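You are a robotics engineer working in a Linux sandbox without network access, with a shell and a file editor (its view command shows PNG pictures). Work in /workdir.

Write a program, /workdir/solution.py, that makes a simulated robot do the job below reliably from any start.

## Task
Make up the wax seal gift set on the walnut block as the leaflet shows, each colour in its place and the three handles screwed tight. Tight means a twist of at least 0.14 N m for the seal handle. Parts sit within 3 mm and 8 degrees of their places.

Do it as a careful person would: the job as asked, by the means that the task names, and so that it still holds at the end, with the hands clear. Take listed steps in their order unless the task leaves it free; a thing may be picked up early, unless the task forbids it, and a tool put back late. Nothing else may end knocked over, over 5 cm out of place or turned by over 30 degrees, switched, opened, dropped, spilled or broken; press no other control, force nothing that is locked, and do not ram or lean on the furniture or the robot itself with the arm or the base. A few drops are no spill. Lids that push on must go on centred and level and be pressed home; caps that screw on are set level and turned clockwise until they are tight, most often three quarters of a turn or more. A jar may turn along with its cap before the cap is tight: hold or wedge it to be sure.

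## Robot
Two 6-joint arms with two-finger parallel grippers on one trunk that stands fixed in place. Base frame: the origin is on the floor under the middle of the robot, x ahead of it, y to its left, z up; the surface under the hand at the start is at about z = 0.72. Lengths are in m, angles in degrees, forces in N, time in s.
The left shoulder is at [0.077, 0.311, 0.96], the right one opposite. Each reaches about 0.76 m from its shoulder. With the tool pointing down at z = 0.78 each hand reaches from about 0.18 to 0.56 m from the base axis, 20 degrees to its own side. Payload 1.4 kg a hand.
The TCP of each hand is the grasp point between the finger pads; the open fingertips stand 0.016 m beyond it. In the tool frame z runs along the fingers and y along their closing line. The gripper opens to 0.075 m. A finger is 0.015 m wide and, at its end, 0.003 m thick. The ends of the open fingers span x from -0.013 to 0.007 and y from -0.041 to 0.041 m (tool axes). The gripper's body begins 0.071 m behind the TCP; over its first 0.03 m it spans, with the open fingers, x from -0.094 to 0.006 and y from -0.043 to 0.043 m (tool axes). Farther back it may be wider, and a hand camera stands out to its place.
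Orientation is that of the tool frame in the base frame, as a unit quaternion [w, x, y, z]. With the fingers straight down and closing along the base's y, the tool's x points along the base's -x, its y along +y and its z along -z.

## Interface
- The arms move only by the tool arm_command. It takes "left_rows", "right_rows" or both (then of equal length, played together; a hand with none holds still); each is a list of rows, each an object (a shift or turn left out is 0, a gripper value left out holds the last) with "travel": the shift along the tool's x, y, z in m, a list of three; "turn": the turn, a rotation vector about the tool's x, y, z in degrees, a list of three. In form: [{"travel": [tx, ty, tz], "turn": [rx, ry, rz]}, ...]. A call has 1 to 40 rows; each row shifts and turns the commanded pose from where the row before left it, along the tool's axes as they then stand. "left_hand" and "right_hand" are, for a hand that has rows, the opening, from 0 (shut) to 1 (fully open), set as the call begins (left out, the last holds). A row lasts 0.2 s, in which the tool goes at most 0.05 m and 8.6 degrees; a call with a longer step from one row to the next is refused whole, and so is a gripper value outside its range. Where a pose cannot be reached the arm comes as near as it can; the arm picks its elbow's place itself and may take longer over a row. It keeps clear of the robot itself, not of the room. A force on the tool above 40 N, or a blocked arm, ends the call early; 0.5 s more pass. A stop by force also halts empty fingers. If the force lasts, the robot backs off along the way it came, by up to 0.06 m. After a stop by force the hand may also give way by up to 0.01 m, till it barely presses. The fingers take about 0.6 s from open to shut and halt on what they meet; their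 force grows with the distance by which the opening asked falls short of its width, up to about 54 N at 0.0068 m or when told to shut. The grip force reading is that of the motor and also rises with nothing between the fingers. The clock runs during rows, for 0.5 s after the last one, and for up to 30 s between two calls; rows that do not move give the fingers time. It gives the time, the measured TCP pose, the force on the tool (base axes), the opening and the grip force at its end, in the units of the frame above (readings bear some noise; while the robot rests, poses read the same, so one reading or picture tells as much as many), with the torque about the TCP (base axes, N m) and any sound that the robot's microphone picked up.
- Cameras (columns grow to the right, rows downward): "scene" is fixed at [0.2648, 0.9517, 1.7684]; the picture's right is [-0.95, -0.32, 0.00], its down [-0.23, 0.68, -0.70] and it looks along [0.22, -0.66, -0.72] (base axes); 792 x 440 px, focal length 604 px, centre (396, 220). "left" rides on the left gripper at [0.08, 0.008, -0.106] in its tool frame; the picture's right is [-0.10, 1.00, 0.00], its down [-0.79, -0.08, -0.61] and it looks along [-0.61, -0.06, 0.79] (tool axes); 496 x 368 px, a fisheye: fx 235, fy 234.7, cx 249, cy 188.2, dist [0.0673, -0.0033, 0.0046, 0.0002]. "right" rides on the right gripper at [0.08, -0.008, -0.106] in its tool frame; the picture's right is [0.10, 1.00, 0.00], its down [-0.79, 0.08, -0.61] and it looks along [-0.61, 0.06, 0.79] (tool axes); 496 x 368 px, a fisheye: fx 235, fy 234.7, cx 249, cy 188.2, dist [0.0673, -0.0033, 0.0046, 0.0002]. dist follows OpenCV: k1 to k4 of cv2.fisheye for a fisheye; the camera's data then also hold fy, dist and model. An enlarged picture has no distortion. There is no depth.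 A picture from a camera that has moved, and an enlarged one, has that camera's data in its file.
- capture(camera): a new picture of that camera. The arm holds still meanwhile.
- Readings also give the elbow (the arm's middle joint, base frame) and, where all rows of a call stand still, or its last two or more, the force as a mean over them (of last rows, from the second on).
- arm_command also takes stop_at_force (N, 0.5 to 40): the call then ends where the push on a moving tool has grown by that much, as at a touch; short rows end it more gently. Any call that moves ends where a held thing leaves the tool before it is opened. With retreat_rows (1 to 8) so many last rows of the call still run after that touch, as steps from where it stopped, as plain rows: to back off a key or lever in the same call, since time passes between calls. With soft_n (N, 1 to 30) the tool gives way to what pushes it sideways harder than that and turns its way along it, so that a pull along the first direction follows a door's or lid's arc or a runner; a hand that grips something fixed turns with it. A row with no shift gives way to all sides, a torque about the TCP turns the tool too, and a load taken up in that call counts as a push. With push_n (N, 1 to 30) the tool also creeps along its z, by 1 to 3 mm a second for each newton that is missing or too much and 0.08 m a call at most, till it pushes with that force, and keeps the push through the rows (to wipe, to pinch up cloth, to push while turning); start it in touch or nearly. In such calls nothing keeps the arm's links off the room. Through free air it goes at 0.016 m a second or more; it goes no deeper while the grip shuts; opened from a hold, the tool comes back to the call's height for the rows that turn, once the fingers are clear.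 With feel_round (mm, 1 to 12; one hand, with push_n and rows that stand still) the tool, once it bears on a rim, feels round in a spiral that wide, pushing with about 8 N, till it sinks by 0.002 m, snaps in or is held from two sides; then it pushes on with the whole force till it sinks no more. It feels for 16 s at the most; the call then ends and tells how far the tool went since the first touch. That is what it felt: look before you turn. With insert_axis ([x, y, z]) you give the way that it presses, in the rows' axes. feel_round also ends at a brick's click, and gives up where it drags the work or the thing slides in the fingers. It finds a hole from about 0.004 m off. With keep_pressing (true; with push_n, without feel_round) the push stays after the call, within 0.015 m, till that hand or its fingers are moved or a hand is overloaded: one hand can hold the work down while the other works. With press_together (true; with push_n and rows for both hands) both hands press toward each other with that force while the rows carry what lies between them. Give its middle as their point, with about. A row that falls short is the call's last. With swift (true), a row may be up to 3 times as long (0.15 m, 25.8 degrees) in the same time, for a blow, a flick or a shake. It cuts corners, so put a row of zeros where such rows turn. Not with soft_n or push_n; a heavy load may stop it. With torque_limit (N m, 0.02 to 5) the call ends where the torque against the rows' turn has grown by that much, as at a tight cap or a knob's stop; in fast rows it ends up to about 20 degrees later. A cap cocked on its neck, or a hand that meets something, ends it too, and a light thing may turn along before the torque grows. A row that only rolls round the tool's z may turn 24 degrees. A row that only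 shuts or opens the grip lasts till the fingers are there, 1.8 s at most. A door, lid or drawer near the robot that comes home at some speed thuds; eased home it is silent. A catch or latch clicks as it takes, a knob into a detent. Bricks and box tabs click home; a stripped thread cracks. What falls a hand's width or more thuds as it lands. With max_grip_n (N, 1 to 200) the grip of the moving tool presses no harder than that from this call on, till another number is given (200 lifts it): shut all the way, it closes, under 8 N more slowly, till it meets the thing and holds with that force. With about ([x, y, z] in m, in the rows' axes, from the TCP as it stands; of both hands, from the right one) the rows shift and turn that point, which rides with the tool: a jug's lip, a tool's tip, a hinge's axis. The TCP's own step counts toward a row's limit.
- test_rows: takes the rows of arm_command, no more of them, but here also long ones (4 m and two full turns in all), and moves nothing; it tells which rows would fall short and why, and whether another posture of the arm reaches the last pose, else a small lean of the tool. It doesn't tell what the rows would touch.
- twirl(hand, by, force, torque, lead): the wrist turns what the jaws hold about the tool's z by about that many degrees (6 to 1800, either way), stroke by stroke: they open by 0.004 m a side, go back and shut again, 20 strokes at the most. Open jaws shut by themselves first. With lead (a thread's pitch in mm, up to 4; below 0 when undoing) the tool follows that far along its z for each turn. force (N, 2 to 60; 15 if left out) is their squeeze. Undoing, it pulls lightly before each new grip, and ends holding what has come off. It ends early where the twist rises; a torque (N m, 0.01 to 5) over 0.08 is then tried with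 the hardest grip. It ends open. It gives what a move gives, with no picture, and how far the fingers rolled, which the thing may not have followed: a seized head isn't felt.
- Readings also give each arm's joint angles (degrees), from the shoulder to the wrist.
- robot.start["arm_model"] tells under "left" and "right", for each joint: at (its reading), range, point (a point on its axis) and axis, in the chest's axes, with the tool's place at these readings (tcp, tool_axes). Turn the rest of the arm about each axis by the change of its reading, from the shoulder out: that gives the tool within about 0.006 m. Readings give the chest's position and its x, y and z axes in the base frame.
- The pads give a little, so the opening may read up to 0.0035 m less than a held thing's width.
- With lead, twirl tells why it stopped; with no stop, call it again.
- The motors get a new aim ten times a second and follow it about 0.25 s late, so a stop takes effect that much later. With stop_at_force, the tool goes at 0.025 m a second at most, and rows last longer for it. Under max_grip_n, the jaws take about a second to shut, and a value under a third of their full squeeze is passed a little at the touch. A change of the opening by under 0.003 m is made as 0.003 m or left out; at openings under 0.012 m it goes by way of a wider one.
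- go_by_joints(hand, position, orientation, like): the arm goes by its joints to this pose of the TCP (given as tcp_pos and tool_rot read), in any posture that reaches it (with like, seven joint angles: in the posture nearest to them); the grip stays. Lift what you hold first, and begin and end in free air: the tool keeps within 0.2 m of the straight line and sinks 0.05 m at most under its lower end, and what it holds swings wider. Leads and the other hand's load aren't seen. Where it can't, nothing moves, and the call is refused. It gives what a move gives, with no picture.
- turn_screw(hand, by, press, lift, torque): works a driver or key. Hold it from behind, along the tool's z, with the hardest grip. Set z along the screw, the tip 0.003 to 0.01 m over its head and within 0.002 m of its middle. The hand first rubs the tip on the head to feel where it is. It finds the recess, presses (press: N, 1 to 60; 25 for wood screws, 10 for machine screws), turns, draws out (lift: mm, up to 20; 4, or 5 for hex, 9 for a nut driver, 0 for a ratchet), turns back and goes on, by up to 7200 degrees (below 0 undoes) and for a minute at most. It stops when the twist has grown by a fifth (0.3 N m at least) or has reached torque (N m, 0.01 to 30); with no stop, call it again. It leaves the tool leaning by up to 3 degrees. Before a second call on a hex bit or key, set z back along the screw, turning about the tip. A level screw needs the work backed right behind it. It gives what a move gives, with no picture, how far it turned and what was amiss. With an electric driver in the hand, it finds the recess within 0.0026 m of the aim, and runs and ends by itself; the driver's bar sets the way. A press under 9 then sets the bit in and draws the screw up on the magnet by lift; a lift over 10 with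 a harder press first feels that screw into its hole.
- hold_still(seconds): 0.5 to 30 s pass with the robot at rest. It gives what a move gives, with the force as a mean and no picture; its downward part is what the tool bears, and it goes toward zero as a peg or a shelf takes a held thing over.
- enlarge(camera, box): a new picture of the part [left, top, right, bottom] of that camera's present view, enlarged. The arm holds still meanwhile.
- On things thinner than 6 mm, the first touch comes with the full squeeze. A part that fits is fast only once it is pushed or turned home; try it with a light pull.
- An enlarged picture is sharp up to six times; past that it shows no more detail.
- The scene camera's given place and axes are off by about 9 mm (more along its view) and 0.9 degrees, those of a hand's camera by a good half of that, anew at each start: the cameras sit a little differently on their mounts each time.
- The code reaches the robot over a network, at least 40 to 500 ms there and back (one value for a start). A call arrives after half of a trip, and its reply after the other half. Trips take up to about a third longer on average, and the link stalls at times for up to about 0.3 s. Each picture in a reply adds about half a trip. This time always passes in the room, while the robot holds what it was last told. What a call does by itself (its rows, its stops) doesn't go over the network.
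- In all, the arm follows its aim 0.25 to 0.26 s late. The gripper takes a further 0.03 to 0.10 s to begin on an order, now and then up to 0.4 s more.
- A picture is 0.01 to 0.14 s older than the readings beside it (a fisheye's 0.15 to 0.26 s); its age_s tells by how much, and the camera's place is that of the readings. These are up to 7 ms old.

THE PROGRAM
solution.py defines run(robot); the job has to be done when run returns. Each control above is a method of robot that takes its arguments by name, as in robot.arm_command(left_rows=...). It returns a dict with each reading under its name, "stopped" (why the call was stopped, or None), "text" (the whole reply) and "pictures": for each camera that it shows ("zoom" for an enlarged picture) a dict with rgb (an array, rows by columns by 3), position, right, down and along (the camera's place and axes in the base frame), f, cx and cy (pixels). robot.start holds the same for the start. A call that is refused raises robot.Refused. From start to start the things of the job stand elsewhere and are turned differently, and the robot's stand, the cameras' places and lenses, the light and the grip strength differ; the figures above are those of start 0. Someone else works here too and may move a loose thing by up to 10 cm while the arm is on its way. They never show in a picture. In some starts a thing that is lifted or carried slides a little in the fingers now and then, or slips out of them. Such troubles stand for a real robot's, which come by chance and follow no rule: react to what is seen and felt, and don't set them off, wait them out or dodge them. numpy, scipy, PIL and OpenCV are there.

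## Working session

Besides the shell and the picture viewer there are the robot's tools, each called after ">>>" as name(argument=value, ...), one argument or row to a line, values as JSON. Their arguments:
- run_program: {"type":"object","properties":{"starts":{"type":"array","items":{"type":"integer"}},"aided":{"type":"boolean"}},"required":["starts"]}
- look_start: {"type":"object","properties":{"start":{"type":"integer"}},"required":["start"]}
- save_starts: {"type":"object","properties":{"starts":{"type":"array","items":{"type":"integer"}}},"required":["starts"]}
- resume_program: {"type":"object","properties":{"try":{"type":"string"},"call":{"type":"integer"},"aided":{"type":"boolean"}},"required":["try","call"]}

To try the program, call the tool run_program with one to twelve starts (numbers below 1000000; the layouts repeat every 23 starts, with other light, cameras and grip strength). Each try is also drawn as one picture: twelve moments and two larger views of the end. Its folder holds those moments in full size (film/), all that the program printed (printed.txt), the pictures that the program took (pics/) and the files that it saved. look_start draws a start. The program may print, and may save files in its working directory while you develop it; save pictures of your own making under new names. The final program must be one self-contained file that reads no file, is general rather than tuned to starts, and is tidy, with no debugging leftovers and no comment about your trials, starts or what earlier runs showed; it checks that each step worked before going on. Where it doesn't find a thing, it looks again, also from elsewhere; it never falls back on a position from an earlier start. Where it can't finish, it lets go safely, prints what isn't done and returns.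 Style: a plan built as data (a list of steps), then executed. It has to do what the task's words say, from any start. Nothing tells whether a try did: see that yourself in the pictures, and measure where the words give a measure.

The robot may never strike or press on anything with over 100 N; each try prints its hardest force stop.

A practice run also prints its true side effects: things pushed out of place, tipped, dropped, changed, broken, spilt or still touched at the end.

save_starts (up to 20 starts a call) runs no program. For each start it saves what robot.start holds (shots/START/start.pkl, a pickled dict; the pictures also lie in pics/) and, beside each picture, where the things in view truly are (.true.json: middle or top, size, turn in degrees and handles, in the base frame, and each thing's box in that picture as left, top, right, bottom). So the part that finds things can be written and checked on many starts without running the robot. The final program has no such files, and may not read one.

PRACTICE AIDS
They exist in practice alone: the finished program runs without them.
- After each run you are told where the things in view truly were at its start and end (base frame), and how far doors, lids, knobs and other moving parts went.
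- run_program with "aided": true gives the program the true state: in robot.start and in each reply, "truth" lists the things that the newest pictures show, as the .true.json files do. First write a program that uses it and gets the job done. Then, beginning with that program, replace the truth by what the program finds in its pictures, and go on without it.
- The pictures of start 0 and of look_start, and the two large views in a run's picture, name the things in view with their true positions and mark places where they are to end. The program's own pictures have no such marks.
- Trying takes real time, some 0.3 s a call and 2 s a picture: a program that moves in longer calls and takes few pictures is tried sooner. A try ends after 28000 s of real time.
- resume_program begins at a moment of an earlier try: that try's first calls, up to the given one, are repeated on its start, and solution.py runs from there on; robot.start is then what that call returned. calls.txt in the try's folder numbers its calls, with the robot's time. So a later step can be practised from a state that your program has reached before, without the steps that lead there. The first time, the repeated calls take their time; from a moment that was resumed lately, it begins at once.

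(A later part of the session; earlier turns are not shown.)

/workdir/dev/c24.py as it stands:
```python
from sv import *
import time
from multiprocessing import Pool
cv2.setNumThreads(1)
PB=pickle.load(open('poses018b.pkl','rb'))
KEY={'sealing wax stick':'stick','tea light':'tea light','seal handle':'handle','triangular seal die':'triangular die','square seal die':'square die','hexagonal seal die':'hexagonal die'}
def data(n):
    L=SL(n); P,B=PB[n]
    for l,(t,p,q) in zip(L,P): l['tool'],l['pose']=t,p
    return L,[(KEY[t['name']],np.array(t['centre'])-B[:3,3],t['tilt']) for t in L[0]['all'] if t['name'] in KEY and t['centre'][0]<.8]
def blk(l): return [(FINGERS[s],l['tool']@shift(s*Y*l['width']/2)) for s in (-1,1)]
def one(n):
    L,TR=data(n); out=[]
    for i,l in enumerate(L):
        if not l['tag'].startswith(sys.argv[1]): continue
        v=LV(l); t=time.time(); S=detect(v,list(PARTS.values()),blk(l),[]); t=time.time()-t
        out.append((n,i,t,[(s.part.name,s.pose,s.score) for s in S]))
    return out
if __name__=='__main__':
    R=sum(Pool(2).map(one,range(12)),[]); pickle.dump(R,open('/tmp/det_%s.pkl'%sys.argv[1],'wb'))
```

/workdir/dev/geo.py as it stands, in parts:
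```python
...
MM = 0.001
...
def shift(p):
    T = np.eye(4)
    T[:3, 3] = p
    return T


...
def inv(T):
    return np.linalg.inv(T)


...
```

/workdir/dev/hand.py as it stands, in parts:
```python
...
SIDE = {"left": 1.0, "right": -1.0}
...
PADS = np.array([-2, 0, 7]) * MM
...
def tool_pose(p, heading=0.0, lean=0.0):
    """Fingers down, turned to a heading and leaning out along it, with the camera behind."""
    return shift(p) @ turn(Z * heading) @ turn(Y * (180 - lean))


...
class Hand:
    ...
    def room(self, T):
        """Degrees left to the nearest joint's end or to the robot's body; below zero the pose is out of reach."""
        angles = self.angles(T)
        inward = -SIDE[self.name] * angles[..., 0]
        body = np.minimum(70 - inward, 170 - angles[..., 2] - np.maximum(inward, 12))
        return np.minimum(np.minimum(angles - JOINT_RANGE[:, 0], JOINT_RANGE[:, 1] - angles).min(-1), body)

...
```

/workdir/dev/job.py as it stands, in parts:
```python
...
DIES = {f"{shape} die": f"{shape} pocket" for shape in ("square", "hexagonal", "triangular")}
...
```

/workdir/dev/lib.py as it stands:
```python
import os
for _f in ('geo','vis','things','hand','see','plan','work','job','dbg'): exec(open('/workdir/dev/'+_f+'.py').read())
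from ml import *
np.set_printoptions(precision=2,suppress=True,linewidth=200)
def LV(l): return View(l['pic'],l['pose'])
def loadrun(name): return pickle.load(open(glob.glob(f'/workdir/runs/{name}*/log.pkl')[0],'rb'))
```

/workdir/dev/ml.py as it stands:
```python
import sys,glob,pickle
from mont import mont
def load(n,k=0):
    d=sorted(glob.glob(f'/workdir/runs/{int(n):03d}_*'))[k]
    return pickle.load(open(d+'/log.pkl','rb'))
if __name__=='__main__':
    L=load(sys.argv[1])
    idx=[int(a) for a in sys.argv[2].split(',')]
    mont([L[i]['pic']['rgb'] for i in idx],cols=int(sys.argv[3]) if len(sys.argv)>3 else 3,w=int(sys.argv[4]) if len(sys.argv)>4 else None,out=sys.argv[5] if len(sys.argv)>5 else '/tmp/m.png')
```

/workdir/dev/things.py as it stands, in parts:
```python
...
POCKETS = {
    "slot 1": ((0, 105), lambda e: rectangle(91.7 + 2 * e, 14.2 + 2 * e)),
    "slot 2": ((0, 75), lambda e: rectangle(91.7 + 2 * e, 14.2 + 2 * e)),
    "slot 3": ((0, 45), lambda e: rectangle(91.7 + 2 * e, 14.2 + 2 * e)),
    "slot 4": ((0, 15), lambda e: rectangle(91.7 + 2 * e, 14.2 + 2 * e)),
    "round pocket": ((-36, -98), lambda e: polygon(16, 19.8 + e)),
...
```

View /tmp/m1.png

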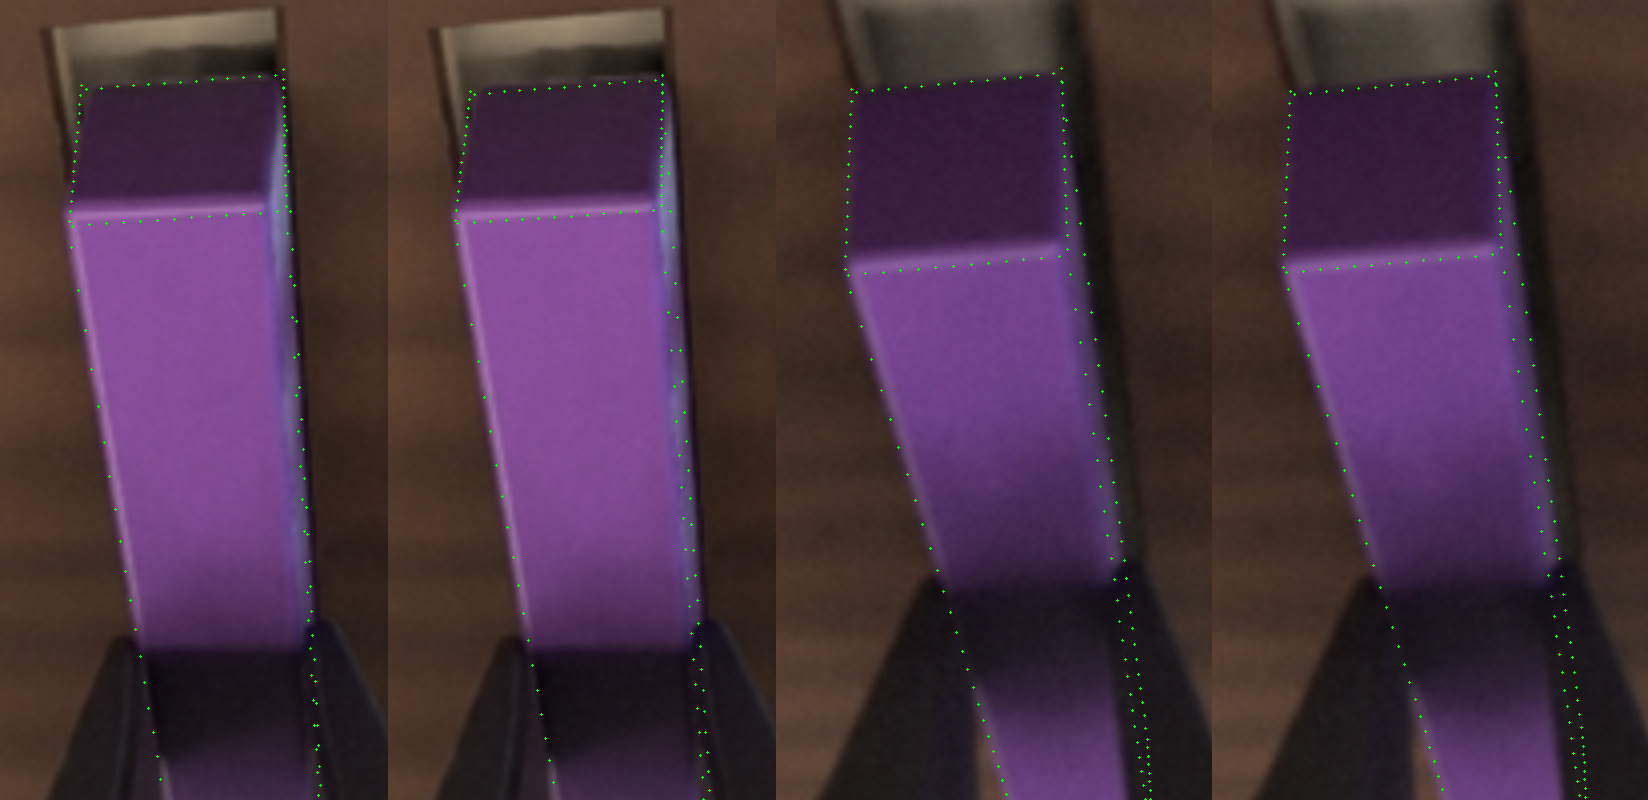

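View /tmp/m.png

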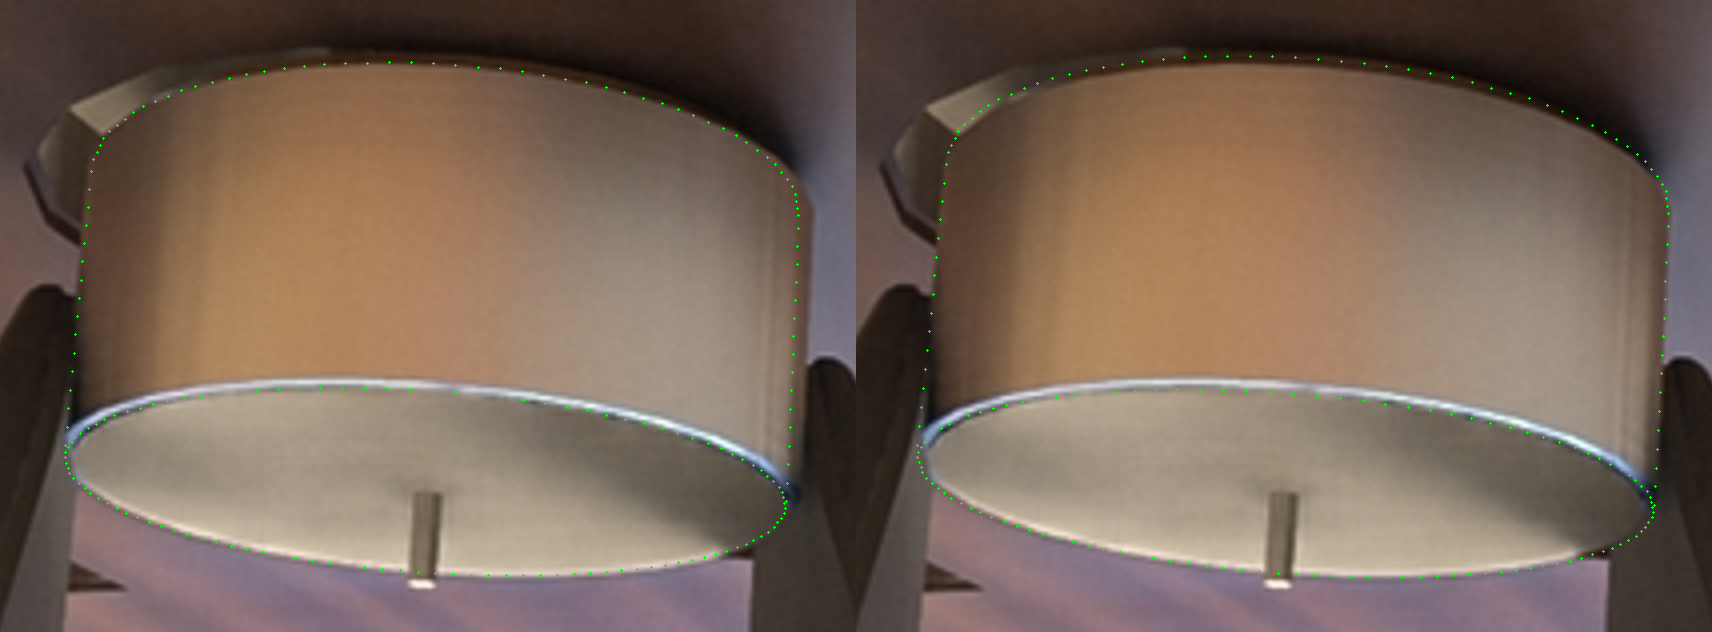

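```bash
cd /workdir/dev; sed -n 1,30p c28.py | head -40; cat > c54.py <<'E'
from lib import *
class H(Hand):
    def __init__(s,name,x,y): s.name=name; s.base=inv(shift([x,y,.748])); s.bias=np.zeros(6)
for x in (.515,.565):
  for y in (-.075,.025,.075,.125):
    for die,pocket in DIES.items():
        bulb=shift(np.r_[np.array(POCKETS[pocket][0])*MM,.0697]); out=[]
        for name in SIDE:
            h=H(name,x,y); row=[]
            for lean in range(0,71,10):
                poses=np.array([bulb@tool_pose([0,0,0],hd,lean)@shift(-PADS) for hd in range(720,0,-6)])
                free=(h.room(poses)>12)&(h.room(poses@shift(-Z*.04))>6)
                ends=np.flatnonzero(np.diff(np.r_[False,free,False])).reshape(-1,2)
                row.append(int(max([b-a-1 for a,b in ends],default=0))*6)
            out.append(name[0]+' '+' '.join('%3d'%r for r in row))
        print(x,'%6.3f'%y,'%-6s'%die[:6],' | '.join(out))
E
python3 c54.py
```

```text
from c24 import *
class FakeHand(Hand):
    def __init__(s,name,B): s.name=name; s.base=inv(B); s.error=np.zeros((2,3)); s.bias=np.zeros(6)
GOALS={'red stick':'slot 1','green stick':'slot 2','blue stick':'slot 3','purple stick':'slot 4','tea light':'round pocket','triangular die':'triangular pocket','square die':'square pocket','hexagonal die':'hexagonal pocket','yellow handle':'triangular pocket','teal handle':'square pocket','pink handle':'hexagonal pocket'}
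def layout(n):
    TR=data(n)[1]; best={}
    for f in ('close','survey'):
        for m,i,t,S in pickle.load(open('/tmp/det_%s.pkl'%f,'rb')):
            if m!=n: continue
            for name,T,s in S:
                c=middle_of(PARTS[name],T); key,tc,tilt=min(TR,key=lambda x:length(x[1]-c))
                if key not in name or length(tc-c)>.02: continue
                mt=angle(T[:3,2],Z)
                if key=='stick':
                    if tilt==90 and abs(mt-90)>45: T=T@turn(X*90,STICK.shape.middle); mt=90
                    mt=min(mt,180-mt)
                s-=abs(mt-tilt)/50+length(tc-c)*10
                T=shift(-Z*GROUND.widened(-1).gap(apply(T,PARTS[name].form.shape.surface)).min().clip(-.003,.003))@T
                if s>best.get(name,(-9,))[0]: best[name]=(s,T)
    return {k:v[1] for k,v in best.items()}
def one(n):
    B=PB[n][1]; hands=[FakeHand(h,B) for h in SIDE]; W=layout(n); out='%d:'%n
    for name,pocket in GOALS.items():
        if name not in W: out+=' MISSING '+name; continue
        if len(sys.argv)>1 and sys.argv[1] not in name: W[name]=shift(np.r_[POCKETS[pocket][0],-6.8]*MM); continue
        part=PARTS[name]; goal=shift(np.r_[POCKETS[pocket][0],-6.8+21*('handle' in name)]*MM); T=W.pop(name); t=time.time()
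        R=Route(part.form,goal,hands,Obstacles([(PARTS[k].form.shape,v) for k,v in W.items()])); s=''
        for _ in range(4):
            k=R.take(T,lambda h,T:0); G=T@k.grip
            s+='%s%.1f(w%d%s l%d r%d a%d d%.0f)'%(k.hand.name[0],k.cost if k.cost<99 else 99,k.width*1000,'' if np.allclose(k.grip,k.hold) else ' skew%d'%length(offset(k.grip,k.hold)[0]),angle(G[:3,2],-Z),k.hand.room(G),angle(G[:3,1],Z)-90,16-apply(inv(k.hold),56*MM*Z)[2]*1000)
0.515 -0.075 square l   0   0   0   0  42  84 102 114 | r   0   0 144 150 150 150 150 138
0.515 -0.075 hexago l   0   0   0   0   0  30  72  90 | r  12 162 162 162 162 156 150 144
0.515 -0.075 triang l   0   0   0  66 102 120 126  66 | r 216 204 204 192 180 168  72  54
0.515  0.025 square l   0   0   0  84 114 126 126 126 | r   0   0   0 108 132 132 132 132
0.515  0.025 hexago l   0   0   0   0  78 102 114 120 | r   0   0 120 144 144 144 144 144
0.515  0.025 triang l   0   0 144 150 150 150  66  54 | r  12 150 162 162 162 156  66  60
0.515  0.075 square l   0   0  66 120 132 138 138 138 | r   0   0   0  66 102 120 126 126
0.515  0.075 hexago l   0   0   0  78 108 126 126 126 | r   0   0  42 114 132 132 138 132
0.515  0.075 triang l  24 198 174 168 162 156  66  54 | r   0   0 120 138 144 150  72  54
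0.515  0.125 square l   0   0 126 144 144 144 144 144 | r   0   0   0   0  72 102 114 120
0.515  0.125 hexago l   0   0  42 114 132 132 138 132 | r   0   0   0  78 108 126 126 126
0.515  0.125 triang l  60 210 198 186 174 162  66  54 | r   0   0   0 102 120 132 132  60
0.565 -0.075 square l   0   0   0   0   0  36  72  90 | r   0   0   0 102 120 132 132 132
0.565 -0.075 hexago l   0   0   0   0   0   0  24  60 | r   0   0  72 126 132 138 138 138
0.565 -0.075 triang l   0   0   0   0  60  96 108 120 | r   6 162 162 162 162 156 150  78
0.565  0.025 square l   0   0   0   0  72  96 108 120 | r   0   0   0   0  90 108 114 126
0.565  0.025 hexago l   0   0   0   0   0  66  90 102 | r   0   0   0  78 114 126 126 132
0.565  0.025 triang l   0   0   0 108 126 132 138 138 | r   0   0  84 126 138 144 144  78
0.565  0.075 square l   0   0   0  42  96 114 126 126 | r   0   0   0   0  54  90 102 114
0.565  0.075 hexago l   0   0   0   0  60  96 108 120 | r   0   0   0  30  90 114 126 126
0.565  0.075 triang l   0   0 114 138 144 144 144  78 | r   0   0   0  90 120 126 132 132
0.565  0.125 square l   0   0   0  90 114 126 126 132 | r   0   0   0   0   0  60  84 102
0.565  0.125 hexago l   0   0   0  30  90 114 126 126 | r   0   0   0   0  60  96 108 120
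0.565  0.125 triang l   0  78 150 156 156 156 144  72 | r   0   0   0  18  90 114 114 126
```

```bash
cd /workdir/dev; wc -l geo.py vis.py things.py hand.py see.py plan.py work.py job.py tr.py; ls; ls /workdir
```

```text
  190 geo.py
  147 vis.py
  200 things.py
  238 hand.py
  243 see.py
  180 plan.py
  433 work.py
   51 job.py
  108 tr.py
 1790 total
am.py
build.py
c14.py
c15.py
c17.py
c19.py
c20.py
c21.py
c22.py
c23.py
c24.py
c25.py
c26.py
c27.py
c28.py
c29.py
c30.py
c31.py
c32.py
c33.py
c34.py
c35.py
c36.py
c37.py
c38.py
c39.py
c40.py
c41.py
c42.py
c43.py
c44.py
c45.py
c46.py
c47.py
c48.py
c49.py
c50.py
c51.py
c52.py
c53.py
c54.py
dbg.py
e10.py
e11.py
e12.py
e5.py
e7.py
e8.py
err018.pkl
geo.py
hand.py
job.py
lib.py
loceval.py
mk.sh
ml.py
mont.py
old
ov.py
plan.py
poses018.pkl
poses018b.pkl
rec.py
see.py
sv.py
things.py
tr.py
vis.py
work.py
xl.py
dev
pics
runs
shots
solution.py
start0
```

```bash
cd /workdir/dev; cat work.py
```

```text
# ---------------------------------------------------------------- the work

LIKELY, CLOSE = 0.25, 0.3
ON_STUD, SCREWED_HOME, STUD_TOP = 21 * MM, 16 * MM, 25 * MM
STROKE_OPENING, STROKE_GRIP, STROKE_PRESS, TWIST = 43 * MM, 40, 5 * MM, 0.25


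def seat_of(pocket):
    return shift(np.r_[np.array(POCKETS[pocket][0]) * MM, -POCKET_DEPTH])


def highest_corner(form, T, goal):
    """How far the underside of a part is above where it belongs, at the most."""
    home = apply(nearest_turn(form, goal, T), form.shape.corners)
    return (apply(T, form.shape.corners) - home)[home[:, 2] < goal[2, 3] + MM, 2].max()


def alike(T, other, mm, degrees):
    """Which tool poses are near another one."""
    trace = (T[..., :3, :3] * other[:3, :3]).sum((-1, -2))
    return (length(T[..., :3, 3] - other[:3, 3]) < mm * MM) & (trace > 1 + 2 * np.cos(np.radians(degrees)))


def resting_pose(hand):
    return hand.base @ tool_pose([0.3, 0.45 * SIDE[hand.name], 0.96])


class Bench:
    """The two hands, and what they know of the things on the table."""

    def __init__(self, robot):
        self.hands = [Hand(robot, name) for name in SIDE]
        self.sightings, self.placed, self.upset, self.failed_grips = [], {}, set(), []

    def fixed(self, but=()):
        return [(PARTS[name].form.shape, T) for name, T in self.placed.items() if name not in but]

    def loose(self, but=None):
        return [(s.part.form.shape, s.pose) for s in self.sightings if s is not but and s.score > LIKELY]

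    def things(self):
        return self.fixed() + self.loose()

    # Getting about

    def travel(self, hand, T, opening=None):
        """Brings a hand to a pose, with the other hand out of the way."""
        for other in self.hands:
            if other is not hand:
                self.park(other)
        self.fly(hand, T, opening)

    def fly(self, hand, T, opening=None):
        """Moves as high over the things as it has to."""
        obstacles, hand.error = Obstacles(self.things()), np.zeros((2, 3))
        paths = [hand.arc(*[shift(Z * max(0, level - P[2, 3])) @ P for P in (hand.pose, T)], T)
                 for level in (-1, 0.06, 0.1, 0.14, 0.19)]
        hand.follow(min(paths, key=lambda path: obstacles.risk(hand, path, max(opening or 0, hand.width))), opening)

    def park(self, hand):
        if not hand.parked:
            self.fly(hand, resting_pose(hand))
            hand.parked = True

    def withdraw(self, hand):
        hand.move(hovering(hand.pose, HOVER))

    # Looking

    def observe(self, hand, point, radius):
        """Takes a picture, and corrects the hand's pose by the block if that shows in it."""
        view = hand.look(point, radius)
        tool, shown = localise(view, hand.pose, hand.gripper() + hand.carried() + self.things())
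        if shown:
            hand.correct(tool, anchor=shown > 0.25)
            view.pose = tool @ hand.mount
        return view

    def search(self, hand, point, radius):
        """Looks for loose parts round a point and brings the sightings up to date."""
        view, blockers = self.observe(hand, point, radius), hand.gripper() + self.fixed()
        found = detect(view, [p for p in PARTS.values() if p.name not in self.placed], blockers, self.sightings)

        def in_plain_view(s):
            corners = apply(s.pose, s.part.form.shape.corners)
            return (length(corners - view.eye).max() < CLOSE + 0.05 and view.shows(view.pixels(corners), 15).all()
                    and view.hidden(corners + 4 * MM * Z, blockers + [(RAISED, HERE)]).mean() < 0.2)

        def worth(s):
            return s.score / (s.distance + 0.3)

        self.sightings = [s for s in self.sightings if not in_plain_view(s)]
        for new in found:
            rivals = [s for s in self.sightings if s not in found and s.part.colour == new.part.colour
                      and length(middle_of(s.part, s.pose) - middle_of(new.part, new.pose))
                      < 0.55 * (s.part.form.shape.radius + new.part.form.shape.radius)]
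            if all(worth(new) > 0.8 * worth(s) for s in rivals):
                self.sightings = [s for s in self.sightings if s not in rivals] + [new]
        return found

    def face(self, point, distance, aside=0):
        """Brings the hand that has the best view of a point there."""
        things, options = self.fixed() + [(RAISED, HERE)], []
        things = [(shape, T) for shape, T in things if shape.distance(apply(inv(T), point)) > 0]
        obstacles = Obstacles(self.things())
        for hand in self.hands:
            across = max(0, -SIDE[hand.name] * apply(inv(hand.base), point)[1])
            for cost, T in hand.vantages(point, distance, aside):
                eye = (T @ hand.mount)[:3, 3]
                cost += any(shape.entry(apply(inv(P), eye), apply(inv(P), point[None])) < 0.9 for shape, P in things)
                cost += 10 * obstacles.risk_at(T, hand.width) + 0.3 * hand.parked + 3 * across
                options.append((cost, hand, T))
        if not options:
            return None
        _, hand, T = min(options, key=lambda o: o[0])
        self.travel(hand, T)
        return hand

    def look_at(self, point, distance, radius, aside=0):
        hand = self.face(point, distance, aside)
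        return self.search(hand, point, radius) if hand else []

    def take_bearings(self, hand, point, distance, aside):
        """Searches a picture for the whole block, and tells whether the hand has learnt from it."""
        for _, T in hand.vantages(point, distance, aside)[:1]:
            hand.follow(hand.arc(T))
            view = hand.look(point, 0.19)
            block, score = max((fit(view, FIXTURE, T, 3, 10, hand.gripper(), view.likeness("pale"), 14)
                                for T in search_block(view, point)), key=lambda f: f[1])
            if score > 0.45 and (not hand.anchors or alike(block, HERE, 60, 12)):
                tool = inv(block) @ hand.pose
                if not hand.anchors:
                    hand.base = inv(shift(block[:3, 3]) @ turn(Z * np.degrees(np.arctan2(block[1, 0], block[0, 0]))))
                hand.correct(tool, anchor=True)
                hand.error = np.zeros((2, 3))
                return True
        return False

    def find_block(self):
        """Each hand finds how its camera sits, and sees the block from several sides."""
        for hand in self.hands:
            hand.follow(hand.arc(resting_pose(hand)), FULL_OPENING)
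        for hand in self.hands:
            calibrated = bool(hand.anchors) or hand.calibrate()
            for x, y, aside in ((0.54, 0.03, 0), (0.54, 0.03, 20), (0.5, 0.2, 0), (0.5, -0.12, 0), (0.38, 0.03, 0)):
                point = np.array([x, y * SIDE[hand.name], 0.72 - TABLE])
                if not calibrated:
                    hand.follow(hand.arc(tool_pose([0.35, point[1] + 0.15 * SIDE[hand.name], 0.96], aside)))
                    calibrated = hand.calibrate()
                if calibrated and not hand.anchors:
                    self.take_bearings(hand, point, 0.42, aside)
            if not hand.anchors:
                raise Setback("the block was not found")
            for distance, aside in ((0.32, 35), (0.32, -35), (0.25, 0)):
                self.take_bearings(hand, np.zeros(3), distance, aside * SIDE[hand.name])
            self.park(hand)

    def survey(self, aside=0):
        for x, y in ((0.11, 0.13), (0.11, 0.39), (-0.16, 0.39), (-0.16, 0.13),
                     (-0.16, -0.13), (-0.16, -0.39), (0.11, -0.39), (0.11, -0.13)):
            self.look_at(np.array([x, y, -15 * MM]), 0.36, 0.165, aside)

    def find(self, part):
        """Looks closely wherever a part may be, from several sides, till it is seen well."""
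        for aside, enough in ((0, 0.38), (35, 0.32), (-35, 0.26)):
            tried = []
            if aside:
                self.survey(aside / 2)
            for _ in range(5):
                leads = [s for s in self.sightings if s.part.colour == part.colour
                         and all(length(middle_of(s.part, s.pose) - p) > 0.03 for p in tried)]
                if not leads:
                    break
                lead = max(leads, key=lambda s: s.score + 1 if s.part is part else s.distance - s.score)
                spot = middle_of(lead.part, lead.pose)
                found = self.look_at(spot, 0.2, 0.06 if lead.score > LIKELY else 0.12, aside)
                good = [s for s in found if s.part is part and s.score > enough]
                if good:
                    return max(good, key=lambda s: s.score)
                near = [s for s in found if s.part.colour == part.colour and length(middle_of(s.part, s.pose) - spot) < 0.03]
                if not any(s.score > LIKELY for s in near):
                    self.look_at(spot, 0.34, 0.17, aside)
                tried.append(spot)
        raise Setback(f"the {part.name} was not found")

    def watch(self, hand, point=None):
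        """Looks how the part sits in the fingers, and tells its pose."""
        part, hold, _ = hand.load
        point = middle_of(part, hand.pose @ inv(hold)) if point is None else point
        view = self.observe(hand, point, part.form.shape.radius + 0.03)
        T, closing, pads = hand.pose @ inv(hold), hand.pose[:3, 1], apply(hand.pose, 10 * MM * Z)
        turns = 1.5 * np.eye(3) + 7 * np.outer(closing, closing) + 7 * np.outer(T[:3, 2], T[:3, 2])
        shifts = 3 * np.eye(3) - 2 * np.outer(closing, closing)
        slid = [shift(hand.pose[:3, :3] @ [x * MM, 0, z * MM]) @ turn(closing * swung, pads)
                for x, z in ((0, 0), (7, 0), (-7, 0), (0, 6)) for swung in (0, 15, -15)]
        for starts, enough in (((HERE,), 0.55), (slid, 0.22)):
            seen, score = refit(view, part, T, hand.gripper() + self.fixed(), turns, shifts, apply(inv(T), pads), starts)
            if score > enough:
                hand.load = hand.load._replace(hold=inv(seen) @ hand.pose)
                return seen
        raise Setback(f"the {part.name} does not show in the fingers")

    def sits(self, view, hand, name):
        """Whether a picture shows a part where it was put."""
        part, goal = PARTS[name], self.placed[name]
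        T, score = refit(view, part, goal, hand.gripper() + self.fixed([name]), 3, [1.5, 1.5, 3])
        return score > 0.3 and astray(view, part.form, T, goal) < part.form.play

    def check(self, *names):
        """Looks whether parts are in their places, from other sides too where that is in doubt."""
        places = {name: middle_of(PARTS[name], self.placed[name]) for name in names if name in self.placed}
        amiss = []
        for half in (-1, 1):
            doubtful = [name for name in places if places[name][1] * half > 0]
            for aside in (0, 35, -35):
                middle = np.mean([places[name] for name in doubtful], 0) if doubtful else None
                if doubtful and (hand := self.face(middle, 0.24, aside)):
                    view = self.observe(hand, middle, 0.085)
                    doubtful = [name for name in doubtful if not self.sits(view, hand, name)]
            amiss += doubtful
        for name in amiss:
            handles = {other for other, T in self.placed.items()
                       if PARTS[other].form is HANDLE and length(T[:2, 3] - places[name][:2]) < 0.01}
            self.upset |= handles
            if not handles:
                self.lose(PARTS[name], self.placed[name])
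        if amiss:
            raise Setback(f"not in place: {', '.join(amiss)}")

    def lose(self, part, T):
        """Notes where to look first for a part that is loose."""
        self.placed.pop(part.name, None)
        self.upset.add(part.name)
        middle = middle_of(part, T)
        self.sightings.append(Sighting(part, shift(Z * min(0, 0.03 - GROUND.gap(middle))) @ T, LIKELY, CLOSE))

    # Handling

    def approach(self, part, goal):
        """Brings an open hand over a part, ready for a grip from which there is a way to the goal."""
        seen, hand = self.find(part), None
        for _ in range(6):
            def surcharge(candidate, T):
                failed = sum(3.0 * alike(T, other, 25, 25) for other in self.failed_grips)
                return failed - (0 if candidate is not hand else 1.5 * alike(hovering(T, HOVER), hand.pose, 20, 14))

            route = Route(part.form, goal, self.hands, Obstacles(self.fixed() + self.loose(but=seen)))
            take = route.take(seen.pose, surcharge)
            if take.cost == np.inf:
                raise Setback(f"there is no way to grip the {part.name}")
            over = hovering(seen.pose @ take.grip, HOVER)
            if take.hand is hand and alike(over, hand.pose, 20, 14):
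                return take, seen, route
            hand = take.hand
            self.travel(hand, over, take.opening)
            found = self.search(hand, middle_of(part, seen.pose), 0.075)
            found = [s for s in found if s.part is part and s.score > max(LIKELY, 0.5 * seen.score)]
            if found:
                seen = max(found, key=lambda s: s.score)
            else:
                self.failed_grips.append(seen.pose @ take.grip)
                self.lose(part, seen.pose)
                seen, hand = self.find(part), None
        raise Setback(f"the {part.name} is not seen the same way twice")

    def pick_up(self, part, goal):
        take, seen, route = self.approach(part, goal)
        hand, grip = take.hand, seen.pose @ take.grip
        self.failed_grips.append(grip)
        hand.move(hovering(grip, 24 * MM), opening=take.opening)
        hand.move(grip, 5 * MM, stop_at_force=10)
        hand.shut(part.form.squeeze)
        width = hand.width + part.form.squeeze * PAD_GIVE
        if abs(width - take.width) > 3.5 * MM:
            raise Setback(f"the fingers have missed the {part.name}")
        hand.load = Load(part, part.form.as_felt(take.hold, width), width)
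        self.sightings = [s for s in self.sightings if s is not seen and (s.part is not part or s.score > LIKELY)]
        hand.move(shift(0.015 * Z) @ hovering(hand.pose, HOVER - 0.015))
        self.watch(hand)
        self.failed_grips.pop()
        return hand, route

    def release(self, hand):
        hand.open(hand.load.width + 2 * NARROW_GAP + MM)
        self.withdraw(hand)

    def set_down(self, hand, T):
        part, hold, _ = hand.load
        self.travel(hand, shift(Z * 0.04) @ T @ hold)
        with suppress(Setback):
            self.watch(hand)
        hand.move(shift(Z * 0.02) @ T @ hand.load.hold)
        hand.move(shift(-Z * 1.5 * MM) @ T @ hand.load.hold, 4 * MM, stop_at_force=8, pressing=True)
        self.release(hand)
        self.lose(part, T)

    def fetch(self, part, goal):
        """Gets a part into a hand in such a way that it can be put at its goal."""
        for _ in range(5):
            hand, route = self.pick_up(part, goal)
            T, arrived = route.put(hand, hand.load.hold, hand.load.width)
            if T is None:
                raise Setback(f"the {part.name} is held awkwardly")
            if arrived:
                return hand, T
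            self.set_down(hand, T)
        raise Setback(f"the {part.name} does not come to lie handily")

    def insert(self, hand, goal, depth):
        """Lines the held part up over its goal, where a rim stands this high, and lowers it home.

        If it catches on the rim, the next tries rub it round in a small circle there."""
        part, obstacles = hand.load.part, Obstacles(self.things())
        spot = middle_of(part, goal)

        def above(height):
            return shift(Z * height) @ goal @ hand.load.hold

        self.travel(hand, above(depth + 25 * MM))
        T = self.watch(hand)
        for rub in (0, 0, 2, 3):
            goal = nearest_turn(part.form, goal, T)
            if hand.room(above(0)) < 2 or obstacles.crowding(above(depth - MM)[None], *np.full((2, 1), hand.width)) == np.inf:
                break
            hand.move(above(depth + 4 * MM), 8 * MM)
            self.watch(hand, spot)
            circle = [shift(p * MM) @ above(depth - 2.5 * MM) for p in ring(polygon(8, rub), 0)] if rub else []
            down = [above(height) for height in np.linspace(depth + 4 * MM, -3 * MM, 7)]
            hand.follow(down[:4] + circle + down[4:], pressing=True)
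            T = self.watch(hand, spot)
            if highest_corner(part.form, T, goal) < depth - 2 * MM and length(middle_of(part, T)[:2] - spot[:2]) < 2.5 * MM:
                return goal
        raise Setback(f"the {part.name} does not go in")

    def put(self, name, goal, depth):
        part = PARTS[name]
        hand, goal = self.fetch(part, goal)
        self.placed[name] = self.insert(hand, goal, depth)
        self.sightings = [s for s in self.sightings if s.part is not part]
        self.release(hand)
        return hand

    def lay(self, name, pocket):
        if name not in self.placed:
            hand, part = self.put(name, seat_of(pocket), POCKET_DEPTH), PARTS[name]
            view = self.observe(hand, middle_of(part, self.placed[name]), part.form.shape.radius + 0.03)
            if not self.sits(view, hand, name):
                self.check(name)

    def recover(self):
        """After a setback, sets down what is still held and takes the hands out of the things."""
        for hand in self.hands:
            if hand.holding:
                with suppress(Setback):
                    self.put_aside(hand)
            if hand.holding:
                with suppress(Setback):
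                    hand.move(shift(Z * (TABLE - hand.pose[2, 3])) @ hand.pose, 5 * MM, stop_at_force=8, pressing=True)
            if hand.load:
                self.lose(hand.load.part, hand.carried()[0][1])
            if hand.anchors and not hand.parked:
                with suppress(Setback):
                    hand.open(max(hand.width + 8 * MM, 15 * MM))
                    self.withdraw(hand)

    def put_aside(self, hand):
        hand.move(shift(Z * 0.03) @ hand.pose)
        part, hold, width = hand.load
        T, _ = Route(part.form, HERE, self.hands, Obstacles(self.things())).put(hand, hold, width, anywhere=True)
        if T is not None:
            self.set_down(hand, T)

    # Screwing

    def stroke(self, name):
        """The hand and the poses for the longest clockwise stroke round a standing handle."""
        obstacles, options = Obstacles(self.fixed([name]) + self.loose()), []
        bulb = shift(np.r_[self.placed[name][:2, 3], 58 * MM + (ON_STUD + SCREWED_HOME) / 2 - POCKET_DEPTH])
        for hand, lean in product(self.hands, range(10, 61, 5)):
            poses = np.array([bulb @ tool_pose([0, 0, 0], heading, lean) @ shift(-PADS) for heading in range(720, 0, -6)])
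            free = hand.room(poses) > 14
            free[free] = obstacles.crowding(poses[free], *np.outer([STROKE_OPENING, 27 * MM], np.ones(free.sum()))) < 2.5
            ends = np.flatnonzero(np.diff(np.r_[False, free, False])).reshape(-1, 2)
            for first, last in ends:
                spare = max(0, last - first - 25) // 2
                options.append((min(last - first, 25) - lean / 8, hand, list(poses[first + spare:last - spare])))
        _, hand, poses = max(options, key=lambda o: o[0], default=(0, None, []))
        if len(poses) < 6:
            raise Setback(f"there is no room to turn the {name}")
        return hand, poses

    def examine(self, hand, name, die):
        """Looks at a handle on its die: how far the die is astray, and the gap between the two."""
        seat, blockers = self.placed[die], hand.gripper() + self.fixed([name, die])
        view = self.observe(hand, seat[:3, 3] + 0.03 * Z, 0.055)
        hand.error = np.zeros((2, 3))
        D, _ = refit(view, PARTS[die], seat, blockers + [(HANDLE.shape, self.placed[name])], 4, [0.7, 0.7, 3], np.zeros(3))
        H, shown = refit(view, PARTS[name], D @ inv(seat) @ self.placed[name], blockers, 3, [0.4, 0.4, 3], np.zeros(3))
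        if shown < LIKELY:
            self.lose(PARTS[name], self.placed[name])
            raise Setback(f"the {name} has come off")
        gap = (inv(D) @ H)[2, 3] - SCREWED_HOME
        self.placed[name] = seat @ shift(Z * np.clip(SCREWED_HOME + gap, SCREWED_HOME, ON_STUD))
        return astray(view, PARTS[die].form, D, seat), gap

    def screw_on(self, name, die):
        """Sets a handle on its die's stud and turns it stroke by stroke, till it has twice withstood the twist."""
        if die not in self.placed:
            raise Setback(f"the {die} is not in its pocket")
        if name not in self.placed:
            self.put(name, self.placed[die] @ shift(Z * ON_STUD), STUD_TOP - ON_STUD)
        hand, poses = self.stroke(name)
        for end in (-1, 0):
            self.travel(hand, hovering(poses[end], HOVER), STROKE_OPENING)
            self.examine(hand, name, die)
        hand.move(poses[0], 10 * MM)
        stops = 0
        for _ in range(12 + 400 // len(poses)):
            hand.shut(STROKE_GRIP)
            if abs(hand.width - 26 * MM) > 3 * MM:
                raise Setback(f"the fingers have missed the {name}")
            stopped = hand.follow(shift(-Z * STROKE_PRESS) @ np.array(poses), pressing=True, torque_limit=TWIST)
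            done = max(range(len(poses)), key=lambda i: (poses[i][:3, :3] * hand.pose[:3, :3]).sum())
            hand.open(STROKE_OPENING)
            _, gap = self.examine(hand, name, die)
            stops = (stops + 1) * (stopped and gap < 1.5 * MM)
            if stops > 1 and done < 6:
                self.placed[name] = self.placed[die] @ shift(Z * SCREWED_HOME)
                return self.withdraw(hand)
            hand.follow(poses[done::-1])
        raise Setback(f"the {name} does not get tight")
```

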